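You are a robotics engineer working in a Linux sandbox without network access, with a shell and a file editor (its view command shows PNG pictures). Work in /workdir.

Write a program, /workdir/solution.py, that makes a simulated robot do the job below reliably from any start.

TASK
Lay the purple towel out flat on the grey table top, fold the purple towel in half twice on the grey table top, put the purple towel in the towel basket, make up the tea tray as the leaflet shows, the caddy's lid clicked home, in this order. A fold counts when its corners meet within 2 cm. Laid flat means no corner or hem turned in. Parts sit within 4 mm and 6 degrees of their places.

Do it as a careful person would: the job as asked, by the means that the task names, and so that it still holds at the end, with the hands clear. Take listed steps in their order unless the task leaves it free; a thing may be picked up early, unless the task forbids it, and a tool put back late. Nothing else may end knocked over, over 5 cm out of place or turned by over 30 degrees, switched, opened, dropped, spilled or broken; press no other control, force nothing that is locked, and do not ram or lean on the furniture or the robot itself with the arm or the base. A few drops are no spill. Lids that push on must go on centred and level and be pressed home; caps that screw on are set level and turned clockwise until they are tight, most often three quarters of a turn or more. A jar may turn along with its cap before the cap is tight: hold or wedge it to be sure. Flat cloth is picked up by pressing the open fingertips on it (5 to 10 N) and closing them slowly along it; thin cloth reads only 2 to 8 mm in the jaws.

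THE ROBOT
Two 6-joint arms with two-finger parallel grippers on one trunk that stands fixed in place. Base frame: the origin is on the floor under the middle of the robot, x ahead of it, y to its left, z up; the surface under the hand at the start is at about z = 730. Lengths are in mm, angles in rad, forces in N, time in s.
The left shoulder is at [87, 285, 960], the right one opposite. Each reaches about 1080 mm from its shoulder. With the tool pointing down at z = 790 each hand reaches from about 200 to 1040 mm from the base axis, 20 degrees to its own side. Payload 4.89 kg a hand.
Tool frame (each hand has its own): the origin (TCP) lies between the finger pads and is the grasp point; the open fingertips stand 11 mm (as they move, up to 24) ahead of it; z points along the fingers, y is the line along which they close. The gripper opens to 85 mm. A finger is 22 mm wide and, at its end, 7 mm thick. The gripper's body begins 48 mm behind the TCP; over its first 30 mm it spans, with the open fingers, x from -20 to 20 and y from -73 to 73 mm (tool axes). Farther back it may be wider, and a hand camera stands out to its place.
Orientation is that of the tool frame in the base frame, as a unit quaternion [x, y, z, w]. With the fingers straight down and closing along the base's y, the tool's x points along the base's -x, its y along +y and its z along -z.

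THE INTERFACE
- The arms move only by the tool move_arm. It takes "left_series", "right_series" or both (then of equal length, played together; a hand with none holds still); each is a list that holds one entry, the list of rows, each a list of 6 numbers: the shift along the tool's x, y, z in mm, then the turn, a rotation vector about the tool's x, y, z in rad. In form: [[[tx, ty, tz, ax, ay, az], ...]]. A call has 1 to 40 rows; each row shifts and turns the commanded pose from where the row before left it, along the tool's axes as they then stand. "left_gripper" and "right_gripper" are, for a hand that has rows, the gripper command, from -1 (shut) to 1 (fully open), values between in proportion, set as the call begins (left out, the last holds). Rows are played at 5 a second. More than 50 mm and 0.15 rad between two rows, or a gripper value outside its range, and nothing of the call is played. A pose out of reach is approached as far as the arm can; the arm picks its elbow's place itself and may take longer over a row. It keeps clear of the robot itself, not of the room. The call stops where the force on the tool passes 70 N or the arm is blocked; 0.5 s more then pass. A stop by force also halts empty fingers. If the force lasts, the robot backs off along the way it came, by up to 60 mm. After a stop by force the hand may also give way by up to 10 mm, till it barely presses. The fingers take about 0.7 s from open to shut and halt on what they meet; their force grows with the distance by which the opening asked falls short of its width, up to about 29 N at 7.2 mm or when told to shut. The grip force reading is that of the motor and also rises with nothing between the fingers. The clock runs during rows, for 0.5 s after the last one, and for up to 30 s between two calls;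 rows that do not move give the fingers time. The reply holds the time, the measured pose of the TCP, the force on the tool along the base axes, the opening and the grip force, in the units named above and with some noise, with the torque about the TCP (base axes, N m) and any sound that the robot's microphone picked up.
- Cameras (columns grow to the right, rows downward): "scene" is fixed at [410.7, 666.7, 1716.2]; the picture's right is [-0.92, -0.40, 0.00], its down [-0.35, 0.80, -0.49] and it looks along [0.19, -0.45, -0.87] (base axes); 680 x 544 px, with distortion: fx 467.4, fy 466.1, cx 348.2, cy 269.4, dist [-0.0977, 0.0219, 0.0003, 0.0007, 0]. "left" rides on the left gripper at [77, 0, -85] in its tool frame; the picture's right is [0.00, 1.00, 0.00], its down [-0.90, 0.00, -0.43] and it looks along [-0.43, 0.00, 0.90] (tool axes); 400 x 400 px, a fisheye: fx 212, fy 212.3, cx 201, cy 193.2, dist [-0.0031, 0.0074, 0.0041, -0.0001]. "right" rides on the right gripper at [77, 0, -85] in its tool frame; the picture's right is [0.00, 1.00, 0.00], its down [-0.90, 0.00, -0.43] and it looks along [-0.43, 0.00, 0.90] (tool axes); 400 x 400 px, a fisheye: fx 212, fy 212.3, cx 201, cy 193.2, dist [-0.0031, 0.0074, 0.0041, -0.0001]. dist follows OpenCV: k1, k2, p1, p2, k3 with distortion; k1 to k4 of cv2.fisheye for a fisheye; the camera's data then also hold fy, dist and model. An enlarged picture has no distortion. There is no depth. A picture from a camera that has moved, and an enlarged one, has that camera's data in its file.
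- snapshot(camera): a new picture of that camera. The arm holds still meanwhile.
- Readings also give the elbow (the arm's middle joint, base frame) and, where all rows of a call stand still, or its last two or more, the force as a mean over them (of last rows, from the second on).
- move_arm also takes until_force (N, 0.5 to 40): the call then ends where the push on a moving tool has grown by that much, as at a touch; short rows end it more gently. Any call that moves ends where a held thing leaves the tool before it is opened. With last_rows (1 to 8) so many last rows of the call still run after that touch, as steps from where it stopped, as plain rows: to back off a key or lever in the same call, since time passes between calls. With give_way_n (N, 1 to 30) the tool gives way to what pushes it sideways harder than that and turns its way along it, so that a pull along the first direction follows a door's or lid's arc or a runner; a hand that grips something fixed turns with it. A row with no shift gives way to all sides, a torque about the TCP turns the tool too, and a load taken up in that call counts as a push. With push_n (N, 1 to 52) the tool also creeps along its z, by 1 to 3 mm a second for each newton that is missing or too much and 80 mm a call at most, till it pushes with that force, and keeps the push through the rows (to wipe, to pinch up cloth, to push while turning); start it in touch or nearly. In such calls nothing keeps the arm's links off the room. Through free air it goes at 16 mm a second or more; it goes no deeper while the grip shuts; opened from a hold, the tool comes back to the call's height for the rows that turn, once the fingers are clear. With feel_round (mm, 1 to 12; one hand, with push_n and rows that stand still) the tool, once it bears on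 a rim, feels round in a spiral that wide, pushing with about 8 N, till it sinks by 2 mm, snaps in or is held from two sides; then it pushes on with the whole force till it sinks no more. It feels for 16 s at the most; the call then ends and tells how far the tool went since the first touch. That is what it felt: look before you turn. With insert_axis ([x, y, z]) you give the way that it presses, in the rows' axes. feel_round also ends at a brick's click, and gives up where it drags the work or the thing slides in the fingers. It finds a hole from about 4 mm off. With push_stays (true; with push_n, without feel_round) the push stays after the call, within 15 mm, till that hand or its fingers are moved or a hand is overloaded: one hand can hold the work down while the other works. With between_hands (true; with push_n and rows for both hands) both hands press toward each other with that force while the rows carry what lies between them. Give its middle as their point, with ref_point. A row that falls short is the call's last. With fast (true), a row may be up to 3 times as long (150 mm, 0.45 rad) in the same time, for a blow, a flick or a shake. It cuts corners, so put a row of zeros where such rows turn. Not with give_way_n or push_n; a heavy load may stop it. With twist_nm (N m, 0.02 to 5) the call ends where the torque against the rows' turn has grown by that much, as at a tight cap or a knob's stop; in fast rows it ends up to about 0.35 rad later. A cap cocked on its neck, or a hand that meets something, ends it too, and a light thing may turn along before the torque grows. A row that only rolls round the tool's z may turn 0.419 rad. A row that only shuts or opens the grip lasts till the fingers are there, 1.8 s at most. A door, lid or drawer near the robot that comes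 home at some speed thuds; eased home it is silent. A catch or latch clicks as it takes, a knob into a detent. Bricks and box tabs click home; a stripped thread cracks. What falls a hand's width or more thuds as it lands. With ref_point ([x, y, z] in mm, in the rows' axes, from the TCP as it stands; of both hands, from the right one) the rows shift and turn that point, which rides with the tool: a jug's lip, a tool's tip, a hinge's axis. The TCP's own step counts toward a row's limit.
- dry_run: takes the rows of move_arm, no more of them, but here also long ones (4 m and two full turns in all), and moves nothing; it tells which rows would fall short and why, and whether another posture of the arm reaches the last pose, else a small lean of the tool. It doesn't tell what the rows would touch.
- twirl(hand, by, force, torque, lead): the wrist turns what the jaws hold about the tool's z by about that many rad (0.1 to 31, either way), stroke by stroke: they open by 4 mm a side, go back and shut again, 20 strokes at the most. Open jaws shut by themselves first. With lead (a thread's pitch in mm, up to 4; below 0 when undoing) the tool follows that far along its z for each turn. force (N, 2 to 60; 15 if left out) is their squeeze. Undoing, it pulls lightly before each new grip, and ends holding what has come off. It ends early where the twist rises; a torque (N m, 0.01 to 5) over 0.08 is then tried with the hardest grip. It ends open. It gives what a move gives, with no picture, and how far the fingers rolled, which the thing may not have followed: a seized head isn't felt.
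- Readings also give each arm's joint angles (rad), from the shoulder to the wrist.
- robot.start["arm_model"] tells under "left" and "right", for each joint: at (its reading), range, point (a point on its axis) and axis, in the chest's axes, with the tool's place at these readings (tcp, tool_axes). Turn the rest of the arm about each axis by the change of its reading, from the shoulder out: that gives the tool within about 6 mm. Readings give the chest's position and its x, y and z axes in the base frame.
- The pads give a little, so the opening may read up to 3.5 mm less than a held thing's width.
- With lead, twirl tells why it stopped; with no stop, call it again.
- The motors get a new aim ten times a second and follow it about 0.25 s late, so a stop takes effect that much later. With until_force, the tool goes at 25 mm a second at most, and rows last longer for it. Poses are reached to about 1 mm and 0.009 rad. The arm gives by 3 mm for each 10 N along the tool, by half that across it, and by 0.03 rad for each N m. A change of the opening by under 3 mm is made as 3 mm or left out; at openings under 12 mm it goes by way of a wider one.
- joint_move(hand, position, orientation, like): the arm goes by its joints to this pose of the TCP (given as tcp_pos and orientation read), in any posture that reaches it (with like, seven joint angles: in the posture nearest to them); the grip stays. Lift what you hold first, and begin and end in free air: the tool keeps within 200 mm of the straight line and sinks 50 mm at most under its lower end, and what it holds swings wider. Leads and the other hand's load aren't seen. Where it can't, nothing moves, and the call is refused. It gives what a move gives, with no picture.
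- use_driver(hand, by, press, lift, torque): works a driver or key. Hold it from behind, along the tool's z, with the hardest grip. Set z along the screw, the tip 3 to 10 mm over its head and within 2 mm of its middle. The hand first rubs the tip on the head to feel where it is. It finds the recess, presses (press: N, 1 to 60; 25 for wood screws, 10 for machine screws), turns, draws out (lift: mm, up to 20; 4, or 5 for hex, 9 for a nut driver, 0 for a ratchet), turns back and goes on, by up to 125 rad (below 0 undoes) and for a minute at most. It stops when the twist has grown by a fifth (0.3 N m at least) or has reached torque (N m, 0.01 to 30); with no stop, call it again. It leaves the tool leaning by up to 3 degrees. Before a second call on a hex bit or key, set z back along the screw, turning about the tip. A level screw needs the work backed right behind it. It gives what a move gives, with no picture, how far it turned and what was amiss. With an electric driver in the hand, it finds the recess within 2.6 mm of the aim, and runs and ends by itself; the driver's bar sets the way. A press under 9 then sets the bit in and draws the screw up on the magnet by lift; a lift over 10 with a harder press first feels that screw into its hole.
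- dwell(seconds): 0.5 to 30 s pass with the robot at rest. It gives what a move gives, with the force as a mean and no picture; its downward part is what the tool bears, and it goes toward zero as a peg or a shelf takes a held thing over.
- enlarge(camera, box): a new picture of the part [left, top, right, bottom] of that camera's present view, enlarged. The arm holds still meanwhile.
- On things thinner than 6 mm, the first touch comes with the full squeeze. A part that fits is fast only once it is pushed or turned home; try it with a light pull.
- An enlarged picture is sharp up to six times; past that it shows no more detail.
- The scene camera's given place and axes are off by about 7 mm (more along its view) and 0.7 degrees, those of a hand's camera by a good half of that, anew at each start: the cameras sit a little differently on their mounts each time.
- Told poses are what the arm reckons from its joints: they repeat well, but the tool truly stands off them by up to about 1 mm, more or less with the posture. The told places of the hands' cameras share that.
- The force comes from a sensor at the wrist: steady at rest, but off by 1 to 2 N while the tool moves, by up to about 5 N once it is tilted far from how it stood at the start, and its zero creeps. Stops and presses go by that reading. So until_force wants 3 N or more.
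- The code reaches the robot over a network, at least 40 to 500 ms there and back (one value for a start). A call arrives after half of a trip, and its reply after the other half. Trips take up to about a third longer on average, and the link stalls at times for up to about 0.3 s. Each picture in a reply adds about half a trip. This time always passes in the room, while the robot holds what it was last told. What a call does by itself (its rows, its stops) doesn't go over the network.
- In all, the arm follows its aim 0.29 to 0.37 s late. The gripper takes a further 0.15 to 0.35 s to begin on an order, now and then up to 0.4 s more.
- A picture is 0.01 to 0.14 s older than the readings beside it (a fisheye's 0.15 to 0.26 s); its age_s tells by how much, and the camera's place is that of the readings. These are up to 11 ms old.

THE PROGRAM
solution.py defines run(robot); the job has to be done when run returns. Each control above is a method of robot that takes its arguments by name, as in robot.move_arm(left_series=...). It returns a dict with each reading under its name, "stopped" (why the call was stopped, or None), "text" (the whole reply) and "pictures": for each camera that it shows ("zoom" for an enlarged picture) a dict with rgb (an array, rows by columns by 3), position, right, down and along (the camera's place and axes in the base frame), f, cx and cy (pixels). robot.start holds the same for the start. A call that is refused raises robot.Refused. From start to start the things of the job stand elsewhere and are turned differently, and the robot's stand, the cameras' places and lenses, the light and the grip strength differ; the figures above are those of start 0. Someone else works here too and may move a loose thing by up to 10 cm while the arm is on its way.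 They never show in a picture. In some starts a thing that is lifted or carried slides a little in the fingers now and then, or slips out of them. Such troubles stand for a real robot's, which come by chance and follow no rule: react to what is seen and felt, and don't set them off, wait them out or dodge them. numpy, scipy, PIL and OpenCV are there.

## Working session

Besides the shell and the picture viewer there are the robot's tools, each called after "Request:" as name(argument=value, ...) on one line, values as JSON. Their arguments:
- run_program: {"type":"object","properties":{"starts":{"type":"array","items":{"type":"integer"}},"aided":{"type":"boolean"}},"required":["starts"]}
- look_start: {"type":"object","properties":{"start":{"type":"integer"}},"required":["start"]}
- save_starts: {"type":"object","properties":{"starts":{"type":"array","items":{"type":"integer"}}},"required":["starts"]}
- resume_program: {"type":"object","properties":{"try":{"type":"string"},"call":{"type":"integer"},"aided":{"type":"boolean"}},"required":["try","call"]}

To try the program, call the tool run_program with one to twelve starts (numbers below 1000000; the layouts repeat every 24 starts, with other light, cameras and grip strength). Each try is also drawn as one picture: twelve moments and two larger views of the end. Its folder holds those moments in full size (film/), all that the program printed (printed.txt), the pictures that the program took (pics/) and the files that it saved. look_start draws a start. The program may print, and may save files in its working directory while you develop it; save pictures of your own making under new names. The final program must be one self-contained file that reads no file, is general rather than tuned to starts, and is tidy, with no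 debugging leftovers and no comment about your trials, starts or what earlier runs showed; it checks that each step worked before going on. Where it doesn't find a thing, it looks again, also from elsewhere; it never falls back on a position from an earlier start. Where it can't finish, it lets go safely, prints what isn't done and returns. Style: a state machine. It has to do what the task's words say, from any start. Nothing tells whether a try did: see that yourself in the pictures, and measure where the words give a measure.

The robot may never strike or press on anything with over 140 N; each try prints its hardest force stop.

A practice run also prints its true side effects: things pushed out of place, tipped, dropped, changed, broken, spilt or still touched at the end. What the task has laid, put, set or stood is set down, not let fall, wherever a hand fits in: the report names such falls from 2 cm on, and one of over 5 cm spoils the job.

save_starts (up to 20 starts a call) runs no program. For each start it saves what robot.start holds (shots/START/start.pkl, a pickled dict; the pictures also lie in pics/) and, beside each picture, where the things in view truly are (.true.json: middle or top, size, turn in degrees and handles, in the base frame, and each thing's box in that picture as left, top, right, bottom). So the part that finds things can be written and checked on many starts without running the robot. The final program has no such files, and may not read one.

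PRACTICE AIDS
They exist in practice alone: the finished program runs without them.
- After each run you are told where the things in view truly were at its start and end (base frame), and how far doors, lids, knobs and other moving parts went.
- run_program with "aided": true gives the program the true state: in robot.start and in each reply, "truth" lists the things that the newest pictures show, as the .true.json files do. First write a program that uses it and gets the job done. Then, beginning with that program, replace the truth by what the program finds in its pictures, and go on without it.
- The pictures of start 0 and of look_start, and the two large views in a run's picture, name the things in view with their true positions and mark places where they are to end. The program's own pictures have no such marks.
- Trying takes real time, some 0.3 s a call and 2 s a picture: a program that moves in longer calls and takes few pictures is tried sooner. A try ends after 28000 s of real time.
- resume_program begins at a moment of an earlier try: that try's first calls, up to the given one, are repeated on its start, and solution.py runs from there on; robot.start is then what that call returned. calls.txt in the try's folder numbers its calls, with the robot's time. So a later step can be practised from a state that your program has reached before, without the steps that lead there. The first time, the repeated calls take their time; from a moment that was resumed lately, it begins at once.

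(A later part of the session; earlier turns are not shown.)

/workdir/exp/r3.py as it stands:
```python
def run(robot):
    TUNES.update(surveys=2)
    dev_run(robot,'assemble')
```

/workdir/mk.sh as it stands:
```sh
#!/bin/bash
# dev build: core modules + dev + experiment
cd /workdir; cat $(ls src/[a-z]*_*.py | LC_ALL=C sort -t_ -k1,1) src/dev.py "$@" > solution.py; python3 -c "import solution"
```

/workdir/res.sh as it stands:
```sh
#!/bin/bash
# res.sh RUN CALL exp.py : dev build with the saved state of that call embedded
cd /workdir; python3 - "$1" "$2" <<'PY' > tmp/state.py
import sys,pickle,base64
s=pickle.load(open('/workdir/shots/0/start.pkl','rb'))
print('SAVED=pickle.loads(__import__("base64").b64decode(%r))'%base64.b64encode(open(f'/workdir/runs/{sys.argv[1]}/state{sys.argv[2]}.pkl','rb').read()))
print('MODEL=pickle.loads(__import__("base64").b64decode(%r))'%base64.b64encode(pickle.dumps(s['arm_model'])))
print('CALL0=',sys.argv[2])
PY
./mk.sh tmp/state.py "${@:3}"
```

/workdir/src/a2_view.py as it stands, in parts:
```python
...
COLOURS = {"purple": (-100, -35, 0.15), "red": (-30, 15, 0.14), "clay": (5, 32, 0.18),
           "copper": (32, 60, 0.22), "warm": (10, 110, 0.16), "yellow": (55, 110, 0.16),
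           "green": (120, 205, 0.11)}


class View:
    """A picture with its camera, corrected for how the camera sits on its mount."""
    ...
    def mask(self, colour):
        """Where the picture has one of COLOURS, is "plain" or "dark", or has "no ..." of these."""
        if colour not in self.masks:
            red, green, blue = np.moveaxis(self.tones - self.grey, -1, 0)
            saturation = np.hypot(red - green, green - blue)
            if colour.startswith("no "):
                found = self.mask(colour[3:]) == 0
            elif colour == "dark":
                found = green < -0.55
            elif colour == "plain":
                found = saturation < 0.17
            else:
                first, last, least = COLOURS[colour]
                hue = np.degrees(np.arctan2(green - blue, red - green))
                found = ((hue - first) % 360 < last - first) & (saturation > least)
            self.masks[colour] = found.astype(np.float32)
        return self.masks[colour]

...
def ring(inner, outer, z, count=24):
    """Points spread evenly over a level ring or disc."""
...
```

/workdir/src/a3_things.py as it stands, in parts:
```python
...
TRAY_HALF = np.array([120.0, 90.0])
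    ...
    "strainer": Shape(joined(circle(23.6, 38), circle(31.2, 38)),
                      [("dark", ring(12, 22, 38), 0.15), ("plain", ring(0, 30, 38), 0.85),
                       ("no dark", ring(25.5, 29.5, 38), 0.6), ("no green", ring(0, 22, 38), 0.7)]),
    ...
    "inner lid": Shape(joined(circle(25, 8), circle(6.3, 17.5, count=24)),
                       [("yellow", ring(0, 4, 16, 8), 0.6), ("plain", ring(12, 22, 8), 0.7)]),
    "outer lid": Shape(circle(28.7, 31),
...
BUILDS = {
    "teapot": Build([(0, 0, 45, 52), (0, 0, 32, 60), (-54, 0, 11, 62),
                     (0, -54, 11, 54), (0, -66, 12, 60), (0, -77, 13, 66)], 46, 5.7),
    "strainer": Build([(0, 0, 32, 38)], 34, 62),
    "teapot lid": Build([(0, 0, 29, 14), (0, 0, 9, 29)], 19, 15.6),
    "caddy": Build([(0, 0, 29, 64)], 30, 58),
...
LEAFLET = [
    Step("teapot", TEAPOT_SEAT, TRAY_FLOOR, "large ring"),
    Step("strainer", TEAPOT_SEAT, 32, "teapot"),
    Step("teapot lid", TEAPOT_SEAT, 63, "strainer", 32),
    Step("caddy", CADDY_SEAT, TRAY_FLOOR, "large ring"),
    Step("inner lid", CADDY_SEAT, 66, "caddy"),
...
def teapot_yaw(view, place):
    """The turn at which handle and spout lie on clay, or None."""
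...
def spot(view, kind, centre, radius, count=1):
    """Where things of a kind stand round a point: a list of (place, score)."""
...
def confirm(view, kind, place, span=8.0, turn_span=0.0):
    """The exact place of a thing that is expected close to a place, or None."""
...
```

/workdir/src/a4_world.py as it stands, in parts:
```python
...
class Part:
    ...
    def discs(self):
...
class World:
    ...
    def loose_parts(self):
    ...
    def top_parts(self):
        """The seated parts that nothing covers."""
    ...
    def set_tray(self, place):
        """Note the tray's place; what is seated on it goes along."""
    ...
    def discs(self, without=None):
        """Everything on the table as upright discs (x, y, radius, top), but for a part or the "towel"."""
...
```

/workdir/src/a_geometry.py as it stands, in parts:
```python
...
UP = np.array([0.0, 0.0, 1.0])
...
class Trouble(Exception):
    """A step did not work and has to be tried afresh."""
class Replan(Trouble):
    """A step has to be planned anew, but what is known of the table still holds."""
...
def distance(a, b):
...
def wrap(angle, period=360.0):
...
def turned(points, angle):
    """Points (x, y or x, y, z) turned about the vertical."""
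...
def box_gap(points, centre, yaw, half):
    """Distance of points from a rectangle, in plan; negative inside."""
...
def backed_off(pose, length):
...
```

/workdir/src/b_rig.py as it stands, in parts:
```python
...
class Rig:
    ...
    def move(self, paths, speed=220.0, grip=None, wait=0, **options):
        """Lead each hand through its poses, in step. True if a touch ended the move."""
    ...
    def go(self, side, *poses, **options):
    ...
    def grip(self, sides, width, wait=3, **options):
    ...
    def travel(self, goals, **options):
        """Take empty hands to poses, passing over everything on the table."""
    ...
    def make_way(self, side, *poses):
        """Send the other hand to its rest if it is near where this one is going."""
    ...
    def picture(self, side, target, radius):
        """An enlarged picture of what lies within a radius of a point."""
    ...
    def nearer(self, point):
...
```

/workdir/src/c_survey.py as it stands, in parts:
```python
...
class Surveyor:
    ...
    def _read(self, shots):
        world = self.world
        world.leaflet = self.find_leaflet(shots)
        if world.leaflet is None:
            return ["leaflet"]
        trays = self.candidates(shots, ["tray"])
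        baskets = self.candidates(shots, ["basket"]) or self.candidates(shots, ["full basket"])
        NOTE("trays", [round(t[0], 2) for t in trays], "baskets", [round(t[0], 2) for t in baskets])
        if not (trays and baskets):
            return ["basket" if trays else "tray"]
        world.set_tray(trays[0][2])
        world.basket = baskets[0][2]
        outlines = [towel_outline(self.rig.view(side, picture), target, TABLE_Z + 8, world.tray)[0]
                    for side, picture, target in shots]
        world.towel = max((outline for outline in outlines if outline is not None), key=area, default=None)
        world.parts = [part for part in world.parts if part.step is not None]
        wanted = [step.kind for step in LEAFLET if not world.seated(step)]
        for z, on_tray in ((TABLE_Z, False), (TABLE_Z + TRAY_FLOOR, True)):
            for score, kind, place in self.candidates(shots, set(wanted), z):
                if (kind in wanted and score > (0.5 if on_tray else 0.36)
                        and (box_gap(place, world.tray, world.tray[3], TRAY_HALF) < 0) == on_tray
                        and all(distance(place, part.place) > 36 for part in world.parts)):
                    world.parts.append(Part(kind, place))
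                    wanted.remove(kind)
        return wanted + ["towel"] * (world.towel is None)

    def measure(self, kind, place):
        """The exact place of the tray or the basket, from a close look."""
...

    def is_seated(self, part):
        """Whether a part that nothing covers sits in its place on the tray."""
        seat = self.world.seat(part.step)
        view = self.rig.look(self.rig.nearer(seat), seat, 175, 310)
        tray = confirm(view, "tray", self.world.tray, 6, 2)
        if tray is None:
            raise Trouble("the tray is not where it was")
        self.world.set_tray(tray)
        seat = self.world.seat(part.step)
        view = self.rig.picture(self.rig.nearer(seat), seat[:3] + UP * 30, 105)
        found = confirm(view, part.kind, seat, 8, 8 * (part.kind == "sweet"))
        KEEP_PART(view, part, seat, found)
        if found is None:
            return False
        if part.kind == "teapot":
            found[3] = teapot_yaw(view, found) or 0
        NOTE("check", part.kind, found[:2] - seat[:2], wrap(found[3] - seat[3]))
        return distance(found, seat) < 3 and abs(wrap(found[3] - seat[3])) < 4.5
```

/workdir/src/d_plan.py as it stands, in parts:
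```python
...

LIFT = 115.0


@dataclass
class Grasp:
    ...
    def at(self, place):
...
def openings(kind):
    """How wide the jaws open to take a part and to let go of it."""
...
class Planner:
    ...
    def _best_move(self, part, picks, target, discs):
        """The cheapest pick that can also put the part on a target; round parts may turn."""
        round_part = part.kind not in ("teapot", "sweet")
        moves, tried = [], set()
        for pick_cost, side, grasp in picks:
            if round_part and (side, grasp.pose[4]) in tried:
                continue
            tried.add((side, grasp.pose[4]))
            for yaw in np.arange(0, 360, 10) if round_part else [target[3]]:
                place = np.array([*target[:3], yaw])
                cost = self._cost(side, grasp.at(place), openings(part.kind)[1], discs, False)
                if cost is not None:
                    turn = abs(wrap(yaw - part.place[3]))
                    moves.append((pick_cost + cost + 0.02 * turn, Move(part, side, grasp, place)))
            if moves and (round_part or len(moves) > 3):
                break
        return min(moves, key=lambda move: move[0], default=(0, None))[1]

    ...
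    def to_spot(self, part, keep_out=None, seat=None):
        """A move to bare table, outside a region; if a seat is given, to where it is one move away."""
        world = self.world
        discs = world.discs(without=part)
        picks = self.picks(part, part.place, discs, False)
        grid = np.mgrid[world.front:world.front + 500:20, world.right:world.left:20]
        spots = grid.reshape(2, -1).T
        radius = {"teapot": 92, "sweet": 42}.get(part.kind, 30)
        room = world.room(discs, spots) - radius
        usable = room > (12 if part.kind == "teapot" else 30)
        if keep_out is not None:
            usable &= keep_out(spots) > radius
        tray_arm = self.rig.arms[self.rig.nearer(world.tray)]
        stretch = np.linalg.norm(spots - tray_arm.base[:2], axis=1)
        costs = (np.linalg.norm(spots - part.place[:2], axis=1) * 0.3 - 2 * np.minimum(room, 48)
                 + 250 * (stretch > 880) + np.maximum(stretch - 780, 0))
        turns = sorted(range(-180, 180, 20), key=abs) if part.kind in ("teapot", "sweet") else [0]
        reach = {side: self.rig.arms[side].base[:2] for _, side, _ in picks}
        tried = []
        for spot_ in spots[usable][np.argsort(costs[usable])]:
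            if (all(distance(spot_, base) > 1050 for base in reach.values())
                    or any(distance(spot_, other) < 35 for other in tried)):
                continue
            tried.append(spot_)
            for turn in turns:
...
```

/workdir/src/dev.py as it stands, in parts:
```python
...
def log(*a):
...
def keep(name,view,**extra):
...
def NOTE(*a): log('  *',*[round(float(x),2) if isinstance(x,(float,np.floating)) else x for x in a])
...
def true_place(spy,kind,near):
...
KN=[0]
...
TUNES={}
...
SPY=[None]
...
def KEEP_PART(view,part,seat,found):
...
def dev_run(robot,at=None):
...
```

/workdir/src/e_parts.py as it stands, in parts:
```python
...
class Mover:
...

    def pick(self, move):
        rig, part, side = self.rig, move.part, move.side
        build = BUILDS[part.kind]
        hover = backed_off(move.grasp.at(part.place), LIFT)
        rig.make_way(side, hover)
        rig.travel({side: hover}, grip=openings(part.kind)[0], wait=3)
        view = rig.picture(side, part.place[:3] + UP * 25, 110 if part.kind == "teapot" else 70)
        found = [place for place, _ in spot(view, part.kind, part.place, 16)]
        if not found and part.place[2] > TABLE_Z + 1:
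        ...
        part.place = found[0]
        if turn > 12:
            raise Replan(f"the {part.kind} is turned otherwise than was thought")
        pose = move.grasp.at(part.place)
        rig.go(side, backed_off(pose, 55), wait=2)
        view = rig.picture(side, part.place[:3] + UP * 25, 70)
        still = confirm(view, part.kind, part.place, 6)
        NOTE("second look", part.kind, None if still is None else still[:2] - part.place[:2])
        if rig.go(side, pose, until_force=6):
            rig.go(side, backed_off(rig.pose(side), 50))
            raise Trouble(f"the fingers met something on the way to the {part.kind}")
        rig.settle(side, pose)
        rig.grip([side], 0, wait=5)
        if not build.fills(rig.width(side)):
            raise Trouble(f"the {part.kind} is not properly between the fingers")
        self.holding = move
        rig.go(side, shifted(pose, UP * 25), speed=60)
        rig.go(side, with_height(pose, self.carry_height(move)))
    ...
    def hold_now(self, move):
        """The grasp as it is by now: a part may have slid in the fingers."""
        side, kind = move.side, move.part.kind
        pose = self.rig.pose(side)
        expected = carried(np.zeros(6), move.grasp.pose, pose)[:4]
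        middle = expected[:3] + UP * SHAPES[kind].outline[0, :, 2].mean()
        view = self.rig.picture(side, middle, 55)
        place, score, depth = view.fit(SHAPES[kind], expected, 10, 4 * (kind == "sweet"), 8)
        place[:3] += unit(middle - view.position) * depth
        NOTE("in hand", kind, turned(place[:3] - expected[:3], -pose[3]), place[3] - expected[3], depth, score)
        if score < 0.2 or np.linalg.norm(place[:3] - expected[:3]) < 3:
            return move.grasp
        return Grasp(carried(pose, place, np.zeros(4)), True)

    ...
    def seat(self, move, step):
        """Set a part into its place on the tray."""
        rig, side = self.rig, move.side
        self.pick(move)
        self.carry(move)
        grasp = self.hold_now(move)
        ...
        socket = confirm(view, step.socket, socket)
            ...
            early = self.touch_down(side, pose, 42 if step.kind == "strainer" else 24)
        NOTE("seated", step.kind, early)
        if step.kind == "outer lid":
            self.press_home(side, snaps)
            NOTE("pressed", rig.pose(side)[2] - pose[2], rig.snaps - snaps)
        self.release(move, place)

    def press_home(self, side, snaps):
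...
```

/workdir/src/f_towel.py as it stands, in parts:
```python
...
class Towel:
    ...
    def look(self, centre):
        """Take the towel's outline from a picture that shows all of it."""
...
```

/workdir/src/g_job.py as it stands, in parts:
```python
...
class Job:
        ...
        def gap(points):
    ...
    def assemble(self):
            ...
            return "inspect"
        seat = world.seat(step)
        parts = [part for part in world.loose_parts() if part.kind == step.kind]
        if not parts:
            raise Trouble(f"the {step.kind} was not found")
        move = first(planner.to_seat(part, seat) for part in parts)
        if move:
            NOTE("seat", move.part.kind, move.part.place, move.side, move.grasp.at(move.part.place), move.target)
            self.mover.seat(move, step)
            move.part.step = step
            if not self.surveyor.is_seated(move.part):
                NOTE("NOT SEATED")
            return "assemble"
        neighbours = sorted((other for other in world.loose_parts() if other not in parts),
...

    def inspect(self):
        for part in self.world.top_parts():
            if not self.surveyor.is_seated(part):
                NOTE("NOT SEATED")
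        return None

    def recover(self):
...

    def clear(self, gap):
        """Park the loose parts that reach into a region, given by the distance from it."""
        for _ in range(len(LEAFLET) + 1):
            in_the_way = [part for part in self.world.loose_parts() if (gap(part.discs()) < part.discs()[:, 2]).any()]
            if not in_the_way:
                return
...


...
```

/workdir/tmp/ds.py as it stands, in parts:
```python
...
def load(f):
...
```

View /workdir/tmp/a.png

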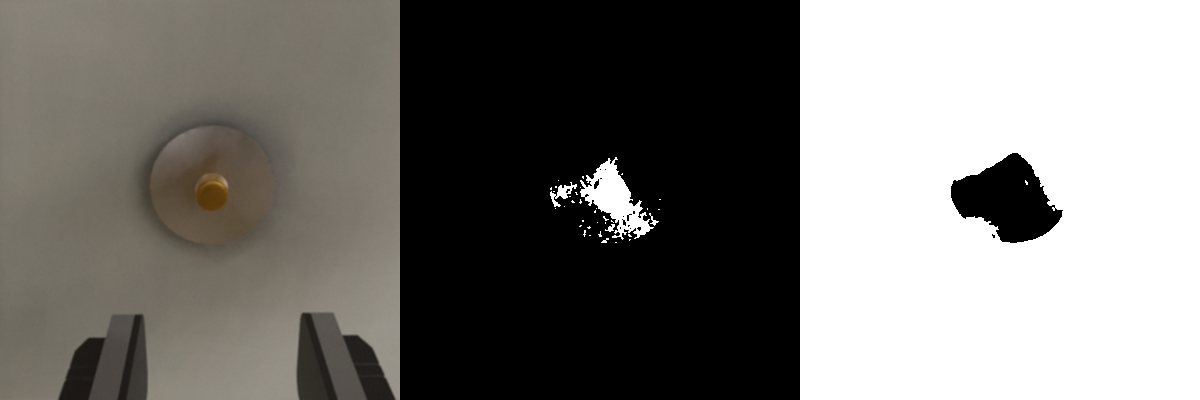

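```bash
cd /workdir && python3 - <<'EOF'
p='src/a2_view.py'
s=open(p).read()
s=s.replace('''            elif colour == "plain":
                found = saturation < 0.17
''','''            elif colour in GREYS:
                found = saturation < GREYS[colour]
''')
s=s.replace('''           "green": (120, 205, 0.11)}
''','''           "green": (120, 205, 0.11)}
# Greys as a greatest saturation; steel takes on some colour from what it mirrors.
GREYS = {"plain": 0.17, "steel": 0.3}
''')
s=s.replace('''has one of COLOURS, is "plain" or "dark", or has "no ..." of these''','''has one of COLOURS or GREYS, is "dark", or has "no ..." of these''')
open(p,'w').write(s)
p='src/a3_things.py'
s=open(p).read()
s=s.replace('("plain", ring(0, 30, 38), 0.85)','("steel", ring(0, 30, 38), 0.85)').replace('("plain", ring(12, 22, 8), 0.7)','("steel", ring(12, 22, 8), 0.7)')
open(p,'w').write(s)

p='src/e_parts.py'
s=open(p).read()
a=s.index('    def pick(self, move):'); b=s.index('        if rig.go(side, pose, until_force=6):\n            rig.go(side, backed_off(rig.pose(side), 50))')
s=s[:a]+'''    def locate(self, move):
        """Take a part's exact place from a picture made on the way to it."""
        rig, part, side = self.rig, move.part, move.side
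        hover = backed_off(move.grasp.at(part.place), LIFT)
        rig.make_way(side, hover)
        rig.travel({side: hover}, grip=openings(part.kind)[0], wait=3)
        view = rig.picture(side, part.place[:3] + UP * 25, 110 if part.kind == "teapot" else 70)
        sightings = spot(view, part.kind, part.place, 16)
        found = sightings[0][0] if sightings else confirm(view, part.kind, part.place)
        if found is None:
            KEEP_FAIL(view, part.kind, part.place)
            raise Trouble(f"the {part.kind} is not where it was")
        if part.kind not in UNROUND:
            found[3] = part.place[3]
        turn, part.place = abs(wrap(found[3] - part.place[3])), found
        if turn > 12:
            raise Replan(f"the {part.kind} is turned otherwise than was thought")

    def pick(self, move):
        rig, part, side = self.rig, move.part, move.side
        build = BUILDS[part.kind]
        for _ in range(2):
            self.locate(move)
            pose = move.grasp.at(part.place)
            rig.go(side, backed_off(pose, 55), wait=2)
            still = confirm(rig.picture(side, part.place[:3] + UP * 25, 70), part.kind, part.place, 6)
            if still is not None and distance(still, part.place) < 3:
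                break
            NOTE("SECOND LOOK", part.kind, None if still is None else still[:2] - part.place[:2])
'''+s[b:]
s=s.replace("        if score < 0.2 or np.linalg.norm(place[:3] - expected[:3]) < 3:","        if score < 0.3 or distance(place, expected) < 2.5:")
s=s.replace('''        NOTE("seated", step.kind, early)
''','''        NOTE("seated", step.kind, early)
        if early > 2.5 and step.kind in ("caddy", "cup", "inner lid", "teapot lid"):
            # It stands on the rim of its place.
            rig.grip([side], 0, wait=4, push_n=8, feel_round=3)
            NOTE("felt", rig.pose(side)[:3] - pose[:3])
''')
open(p,'w').write(s)

p='src/d_plan.py'
s=open(p).read()
s=s.replace('round_part = part.kind not in ("teapot", "sweet")','round_part = part.kind not in UNROUND').replace('if part.kind in ("teapot", "sweet") else [0]','if part.kind in UNROUND else [0]')
s=s.replace("LIFT = 115.0\n",'LIFT = 115.0\nUNROUND = ("teapot", "sweet")\n')
open(p,'w').write(s)

p='src/c_survey.py'
s=open(p).read()
s=s[:s.index('    def is_seated(self, part):')]+'''    def check_seat(self, part):
        """See that a part which nothing covers sits in its place; if not, it counts as loose again."""
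        seat = self.world.seat(part.step)
        view = self.rig.look(self.rig.nearer(seat), part.place, 115 if part.kind == "teapot" else 80, 250)
        found = confirm(view, part.kind, part.place, 8, 8 * (part.kind == "sweet"))
        KEEP_PART(view, part, part.place, found)
        if found is None:
            self.world.parts.remove(part)
            raise Trouble(f"the {part.kind} is not in its place")
        if part.kind == "teapot":
            found[3] = teapot_yaw(view, found) or found[3]
        askew = abs(wrap(found[3] - seat[3])) if part.kind in UNROUND else 0
        NOTE("check", part.kind, found[:2] - part.place[:2], askew)
        if distance(found, part.place) > 3 or askew > 4.5:
            part.place, part.step = found, None
            raise Replan(f"the {part.kind} sits too far off its place")


'''
s=s.replace('''        world.set_tray(trays[0][2])
''','''        if not world.top_parts() or distance(trays[0][2], world.tray) > 8:
            world.set_tray(trays[0][2])
''')
open(p,'w').write(s)

p='src/g_job.py'
s=open(p).read()
s=s.replace('''            if not self.surveyor.is_seated(move.part):
                NOTE("NOT SEATED")
            return "assemble"''','''            self.surveyor.check_seat(move.part)
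            return "assemble"''')
s=s.replace('''        for part in self.world.top_parts():
            if not self.surveyor.is_seated(part):
                NOTE("NOT SEATED")
        return None
''','''        """A last look at the finished tray."""
        if not all(map(self.world.seated, LEAFLET)):
            return "assemble"
        for part in self.world.top_parts():
            self.surveyor.check_seat(part)
        return None
''')
s=s.replace('''        world = self.world
        world.set_tray(self.surveyor.measure("tray", world.tray))
        if self.tray_home is not None:''','''        world = self.world
        if not world.top_parts():
            world.set_tray(self.surveyor.measure("tray", world.tray))
        if self.tray_home is not None:''')
s=s.replace('''        seat = world.seat(step)
        parts = [part for part in world.loose_parts() if part.kind == step.kind]
        if not parts:
            raise Trouble(f"the {step.kind} was not found")
''','''        seat = world.seat(step)
        parts = sorted((part for part in world.loose_parts() if part.kind == step.kind),
                       key=lambda part: distance(part.place, seat))
        if not parts:
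            raise Trouble(f"the {step.kind} was not found")
        self.clear(lambda points: box_gap(points, world.tray, world.tray[3], TRAY_HALF - 12), but=parts[0])
''')
s=s.replace('''    def clear(self, gap):''','''    def clear(self, gap, but=None):''')
s=s.replace('''            in_the_way = [part for part in self.world.loose_parts() if (gap(part.discs()) < part.discs()[:, 2]).any()]''','''            in_the_way = [part for part in self.world.loose_parts()
                          if part is not but and (gap(part.discs())[:, None] < part.discs()[:, 2:3]).any()]''').replace("(gap(part.discs())[:, None] < part.discs()[:, 2:3])","(gap(part.discs()) < part.discs()[:, 2])")
open(p,'w').write(s)
s=open('src/dev.py').read()
s+='''def KEEP_FAIL(view,kind,place):
    KN[0]+=1; keep(f'fail{KN[0]}',view,kind=kind,place=place,grey=view.grey,position=view.position,axes=view.axes); log('saved fail',KN[0])
'''
open('src/dev.py','w').write(s)
EOF
ls runs/038_start49/state*; ./res.sh 038_start49 334 exp/r3.py; sed -n 332,335p runs/038_start49/calls.txt
```

```text
runs/038_start49/state264.pkl
runs/038_start49/state286.pkl
runs/038_start49/state310.pkl
runs/038_start49/state334.pkl
runs/038_start49/state358.pkl
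runs/038_start49/state378.pkl
runs/038_start49/state381.pkl
runs/038_start49/state383.pkl
runs/038_start49/state404.pkl
runs/038_start49/state406.pkl
runs/038_start49/state408.pkl
runs/038_start49/state410.pkl
runs/038_start49/state431.pkl
runs/038_start49/state433.pkl
runs/038_start49/state435.pkl
332 691.8 s move_arm
333 692.0 s enlarge
334 692.9 s enlarge
335 696.1 s move_arm
```

```bash
cd /workdir && ./res.sh 035_start49 261 exp/r3.py
```

```text
(no output)
```

Request:
resume_program(try="035_start49", call=261, aided=true)

```text
start 49: the program ran to its end; ended at 1007 s after 260 calls; force stops 0; side effects: none; picture: runs/039_start49/film.png
truly, at the start (base frame, mm): purple towel middle [680.0, -80.0, 749.0], its own corners [[588.0, -34.0, 733.0], [633.0, -139.0, 733.0], [658.0, -202.0, 738.0], [801.0, 30.0, 738.0]], 34% lying open; grey table top top [858.0, -80.0, 730.0], turned -90.0 degrees; chaki basket top [764.0, -460.0, 734.0], turned -91.0 degrees; lacquer tea tray middle [635.0, 355.0, 740.0], turned -172.0 degrees; clay teapot middle [926.0, 285.0, 762.0], turned 130.0 degrees; tea strainer middle [738.0, 75.0, 749.0], turned -173.0 degrees; clay teapot lid middle [863.0, 0.0, 744.0], turned 35.0 degrees; copper caddy middle [607.0, -211.0, 762.0], turned 167.0 degrees; inner caddy lid middle [725.0, -278.0, 739.0], turned -132.0 degrees; celadon cup middle [649.0, 92.0, 758.0], turned -55.0 degrees; celadon cup middle [551.0, -82.0, 758.0], turned 67.0 degrees; wrapped sweet middle [816.0, -175.0, 738.0], turned -12.0 degrees; outer caddy lid middle [561.0, -444.0, 745.0], turned -115.0 degrees; towel basket middle [764.0, -460.0, 744.0], turned -91.0 degrees
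truly, at the end (base frame, mm): purple towel middle [748.0, -453.0, 749.0], its own corners [[677.0, -390.0, 737.0], [677.0, -385.0, 764.0], [681.0, -376.0, 749.0], [690.0, -376.0, 746.0]], 26% lying open; grey table top top [858.0, -80.0, 730.0], turned -90.0 degrees; chaki basket top [764.0, -460.0, 734.0], turned -91.0 degrees; lacquer tea tray middle [635.0, 355.0, 740.0], turned -172.0 degrees; clay teapot middle [691.0, 362.0, 770.0], turned -172.0 degrees; tea strainer middle [683.0, 340.0, 781.0], turned -124.0 degrees; clay teapot lid middle [684.0, 340.0, 807.0], turned 55.0 degrees; copper caddy middle [576.0, 305.0, 770.0], turned -81.0 degrees; inner caddy lid middle [576.0, 305.0, 805.0], turned -83.0 degrees; celadon cup middle [614.0, 403.0, 766.0], turned -31.0 degrees; celadon cup middle [552.0, 378.0, 766.0], turned 77.0 degrees; wrapped sweet middle [690.0, 422.0, 746.0], turned -172.0 degrees; outer caddy lid middle [576.0, 305.0, 804.0], turned -36.0 degrees
The job is done.
```

```bash
cd /workdir && grep -v "^   #\|^===" runs/039_start49/log.txt | cut -c1-170
```

```text
  * seat teapot [900.6 278.9 730.  131.3] left [904.1 301.4 797.1  -8.7   0.   28. ] [ 682.2  339.1  738.  -171.8]
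  * in hand teapot [-0.3 -0.   3.2] 0.0 -4.37 0.28
  * socket large ring [0.8 0.6]
  * seated teapot 1.04
PART teapot true off [ 1.5 -0.2] z 738.0 yaw 0.0 tilt 0.0 tray err [0.5 0.6]
  * check teapot [-0.1  0.1] 0.17
  * seat strainer [808. 516. 730.  60.] left [808.  516.  781.4 375.    0.    0. ] [682.2 339.1 762.   50. ]
  * in hand strainer [-0.3  0.3  0.7] 0.0 -0.89 0.43
  * socket teapot [1.3 0.4]
  * seated strainer 2.16
PART strainer true off [0.4 0.5] z 762.0 yaw 48.0 tilt 0.0 tray err [0.5 0.6]
  * check strainer [-0.4  0.4] 0
  * seat teapot lid [688. 536. 730.  40.] left [688.  536.  772.6 385.    0.    0. ] [682.2 339.1 793.   20. ]
  * in hand teapot lid [-0.2  0.2  0.5] 0.0 -0.56 0.36
  * socket strainer [1.3 0.7]
  * seated teapot lid -0.01
PART teapot lid true off [1.4 0.5] z 793.0 yaw -133.0 tilt 0.0 tray err [0.5 0.6]
  * check teapot lid [ 0.4 -0.1] 0
  * seat caddy [908. 476. 730. 120.] left [908.  476.  778.4 375.    0.    0. ] [575.2 303.4 738.  110. ]
  * in hand caddy [ 2.5  0.1 -2.3] 0.0 3.21 0.51
  * socket large ring [0.3 0.9]
  * seated caddy -0.35
PART caddy true off [-0.5  0.8] z 738.0 yaw 92.0 tilt 0.0 tray err [0.5 0.6]
  * check caddy [-0.1  0.2] 0
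  * relay inner lid [ 725.7 -277.9  730.     0. ] right [ 725.7 -277.9  762.7    0.     0.     0. ] [ 588. -144.  730.   10.]
  * set down inner lid -0.08
  * seat inner lid [ 588. -144.  730.   10.] left [ 588.  -144.   762.7  325.     0.     0. ] [575.2 303.4 796.   50. ]
  * in hand inner lid [0.2 0.2 1.4] 0.0 -1.64 0.3
  * socket caddy [0.  1.3]
  * seated inner lid -0.08
PART inner lid true off [0.5 0.8] z 796.0 yaw 90.0 tilt 0.0 tray err [0.5 0.6]
  * check inner lid [0.7 0.8] 0
  * relay outer lid [ 561.2 -444.1  730.     0. ] right [ 561.2 -444.1  763.6  345.     0.     0. ] [ 548. -184.  730.   30.]
  * set down outer lid 0.02
  * seat outer lid [ 548. -184.  730.   30.] left [ 548.  -184.   763.6  315.     0.     0. ] [575.2 303.4 788.   80. ]
  * in hand outer lid [ 0.9  0.3 -0.7] 0.0 0.9 0.51
  * socket inner lid [0.4 1.7]
  * seated outer lid 14.02
  * pressed -3.48 1
PART outer lid true off [0.5 0.8] z 788.0 yaw 136.0 tilt 0.0 tray err [0.5 0.6]
  * check outer lid [ 0.1 -0.3] 0
  * seat cup [828. 396. 730.  20.] left [828.  396.  784.9 365.    0.    0. ] [612.5 401.8 738.   20. ]
  * in hand cup [ 0.7  0.4 -0.1] 0.0 0.09 0.5
  * socket small ring [1.4 0.8]
  * seated cup -0.08
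PART cup true off [0.8 0.6] z 738.0 yaw 141.0 tilt 0.0 tray err [0.5 0.6]
  * check cup [-0.4  0.1] 0
  * seat cup [ 548. -304.  730.  340.] left [ 548.  -304.   784.9  670.     0.     0. ] [550.4 377.6 738.   10. ]
  * in hand cup [ 0.  -0.   0.1] 0.0 -0.17 0.53
  * socket small ring [0.8 0.8]
  * seated cup 0.52
PART cup true off [ 1.1 -0.5] z 738.0 yaw -111.0 tilt 0.0 tray err [0.5 0.6]
  * check cup [ 0.4 -0.3] 0
  * seat sweet [568.  516.  730.  -12.8] left [546.5 520.9 762.5 167.2   0.    0. ] [ 687.3  422.7  738.  -171.8]
  * in hand sweet [-4.   0.2  1. ] -0.31 -1.13 0.47
  * socket brackets [1.  0.2]
  * seated sweet 1.71
PART sweet true off [ 2. -1.] z 738.0 yaw 0.0 tilt 0.0 tray err [0.5 0.6]
  * check sweet [ 1.6 -0.3] 0.33
PART teapot lid true off [1.4 0.5] z 793.0 yaw -133.0 tilt 0.0 tray err [0.5 0.6]
  * check teapot lid [0.3 0. ] 0
PART outer lid true off [0.5 0.8] z 788.0 yaw 136.0 tilt 0.0 tray err [0.5 0.6]
  * check outer lid [0.2 0.3] 0
PART cup true off [0.8 0.6] z 738.0 yaw 141.0 tilt 0.0 tray err [0.5 0.6]
  * check cup [-0.5  0. ] 0
PART cup true off [ 1.1 -0.5] z 738.0 yaw -111.0 tilt 0.0 tray err [0.5 0.6]
  * check cup [ 0.4 -0.1] 0
PART sweet true off [ 2. -1.] z 738.0 yaw 0.0 tilt 0.0 tray err [0.5 0.6]
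  * check sweet [ 1.7 -0.2] 0.48
real 622.9630405902863
```

View /workdir/runs/039_start49/film.png

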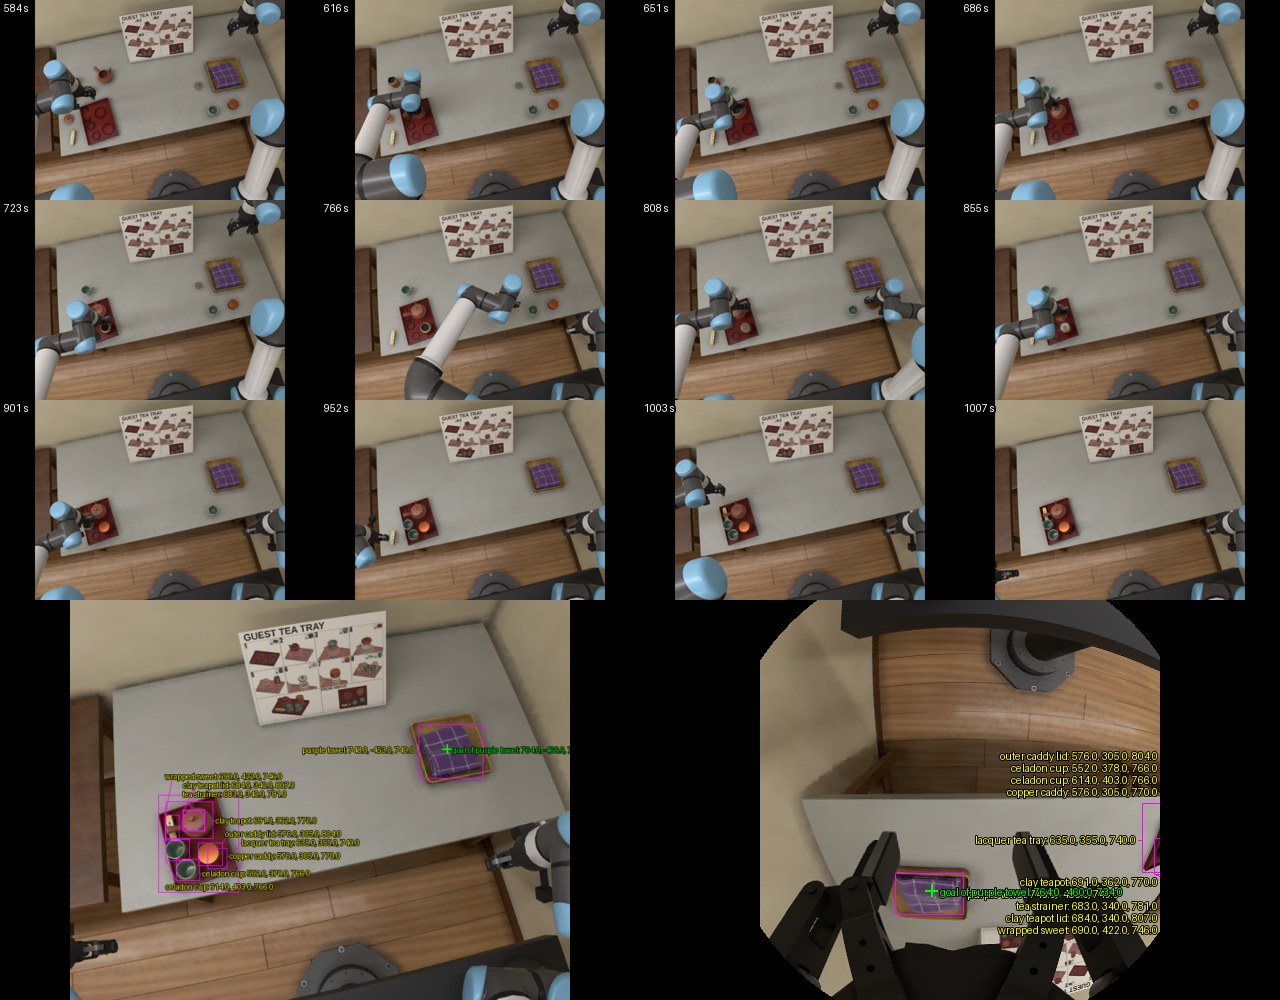

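```bash
cd /workdir && grep -B3 -A6 "seated outer lid" runs/039_start49/log.txt | cut -c1-260; python3 - <<'EOF'
import json
T=json.load(open('/workdir/shots/1/pics/000_scene.true.json'))
for t in T['things']:
    if t['name'] in('wrapped sweet','lacquer tea tray','outer caddy lid','clay teapot'): print(t)
print([k for k in T])
EOF
```

```text
   #434 859.1 l [575.6, 304.2, 845.6, 4.9, -0.1, -0.2] F[-0.4, 0.1, -1.0] w57.6 g26.3 j3   
   #435 860.4 l [576.0, 305.6, 845.2, 4.9, -0.1, -0.2] F[0.0, 0.1, -1.6] w57.6 g25.5 j3   
   #436 862.3 l [576.3, 306.2, 835.6, 4.9, 0.1, 0.3] F[0.1, -0.1, -1.2] w57.6 g25.7 j3 {'until_force': 4} stopped in row 6 (left hand): the force on the tool changed by as much as was asked; the c 
  * seated outer lid 14.02
   #437 864.3 l [576.6, 304.9, 818.1, 5.0, 0.4, 0.2] F[-4.2, -1.0, 17.7] w57.6 g25.7 j3 {'push_n': 25}  ['heard: snap']
  * pressed -3.48 1
   #438 867.2 l [576.8, 304.9, 818.1, 4.9, 0.2, 0.2] F[0.6, 0.1, -0.8] w68.4 g0.1 j3   
   #439 868.4 l [576.3, 305.8, 841.6, 5.0, 0.2, 0.2] F[0.4, 0.0, -0.7] w68.4 g0.0 j3   
   #440 869.4 l [576.9, 304.9, 885.0, 4.9, 0.4, 0.2] F[0.0, -0.3, -1.1] w68.4 g0.0 j3   
   #441 872.1 l [644.7, 305.1, 888.0, -0.1, -5.0, -0.0] F[-0.1, -0.2, 0.1] w85.2 g0.0 j-2   
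{'name': 'lacquer tea tray', 'centre': [635.0, 355.0, 740.0], 'size': [240.0, 180.0, 20.0], 'yaw': -172.0, 'tilt': 0, 'foot_top_z': [730.0, 750.0], 'box': [173, 131, 288, 246]}
{'name': 'clay teapot', 'centre': [926.0, 285.0, 762.0], 'size': [108.0, 131.0, 65.0], 'yaw': 130.0, 'tilt': 0, 'foot_top_z': [730.0, 795.0], 'box': [306, 90, 349, 142]}
{'name': 'wrapped sweet', 'centre': [816.0, -175.0, 738.0], 'size': [80.0, 20.0, 17.0], 'yaw': -12.0, 'tilt': 0, 'foot_top_z': [730.0, 747.0], 'box': [431, 252, 461, 279]}
{'name': 'outer caddy lid', 'centre': [561.0, -444.0, 745.0], 'size': [58.0, 58.0, 31.0], 'yaw': -115.0, 'tilt': 0, 'foot_top_z': [730.0, 761.0], 'box': [458, 410, 487, 438]}
['time_s', 'things']
```

```bash
cd /workdir && python3 - <<'EOF'
p='src/e_parts.py'
s=open(p).read()
s=s.replace('''        NOTE("in hand", kind, turned(place[:3] - expected[:3], -pose[3]), place[3] - expected[3], depth, score)
''','''        NOTE("in hand", kind, turned(place[:3] - expected[:3], -pose[3]), place[3] - expected[3], depth, score, TRUE_OFF(kind, expected, pose))
''')
s=s.replace("distance(place, expected) < 2.5:","distance(place, expected) < 3.5 + 1.5 * (kind == \"sweet\"):")
open(p,'w').write(s)
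s=open('src/dev.py').read()
s+='''def TRUE_OFF(kind,expected,pose):
    t=true_place(SPY[0],kind,expected)
    return '' if t is None else ('true',turned(t[:3]-expected[:3],-pose[3]),'tilt',t[4])
'''
open('src/dev.py','w').write(s)
EOF
cat > exp/full.py <<'EOF'
def run(robot):
    TUNES.update(surveys=4)
    dev_run(robot)
EOF
./mk.sh exp/full.py
```

```text
(no output)
```

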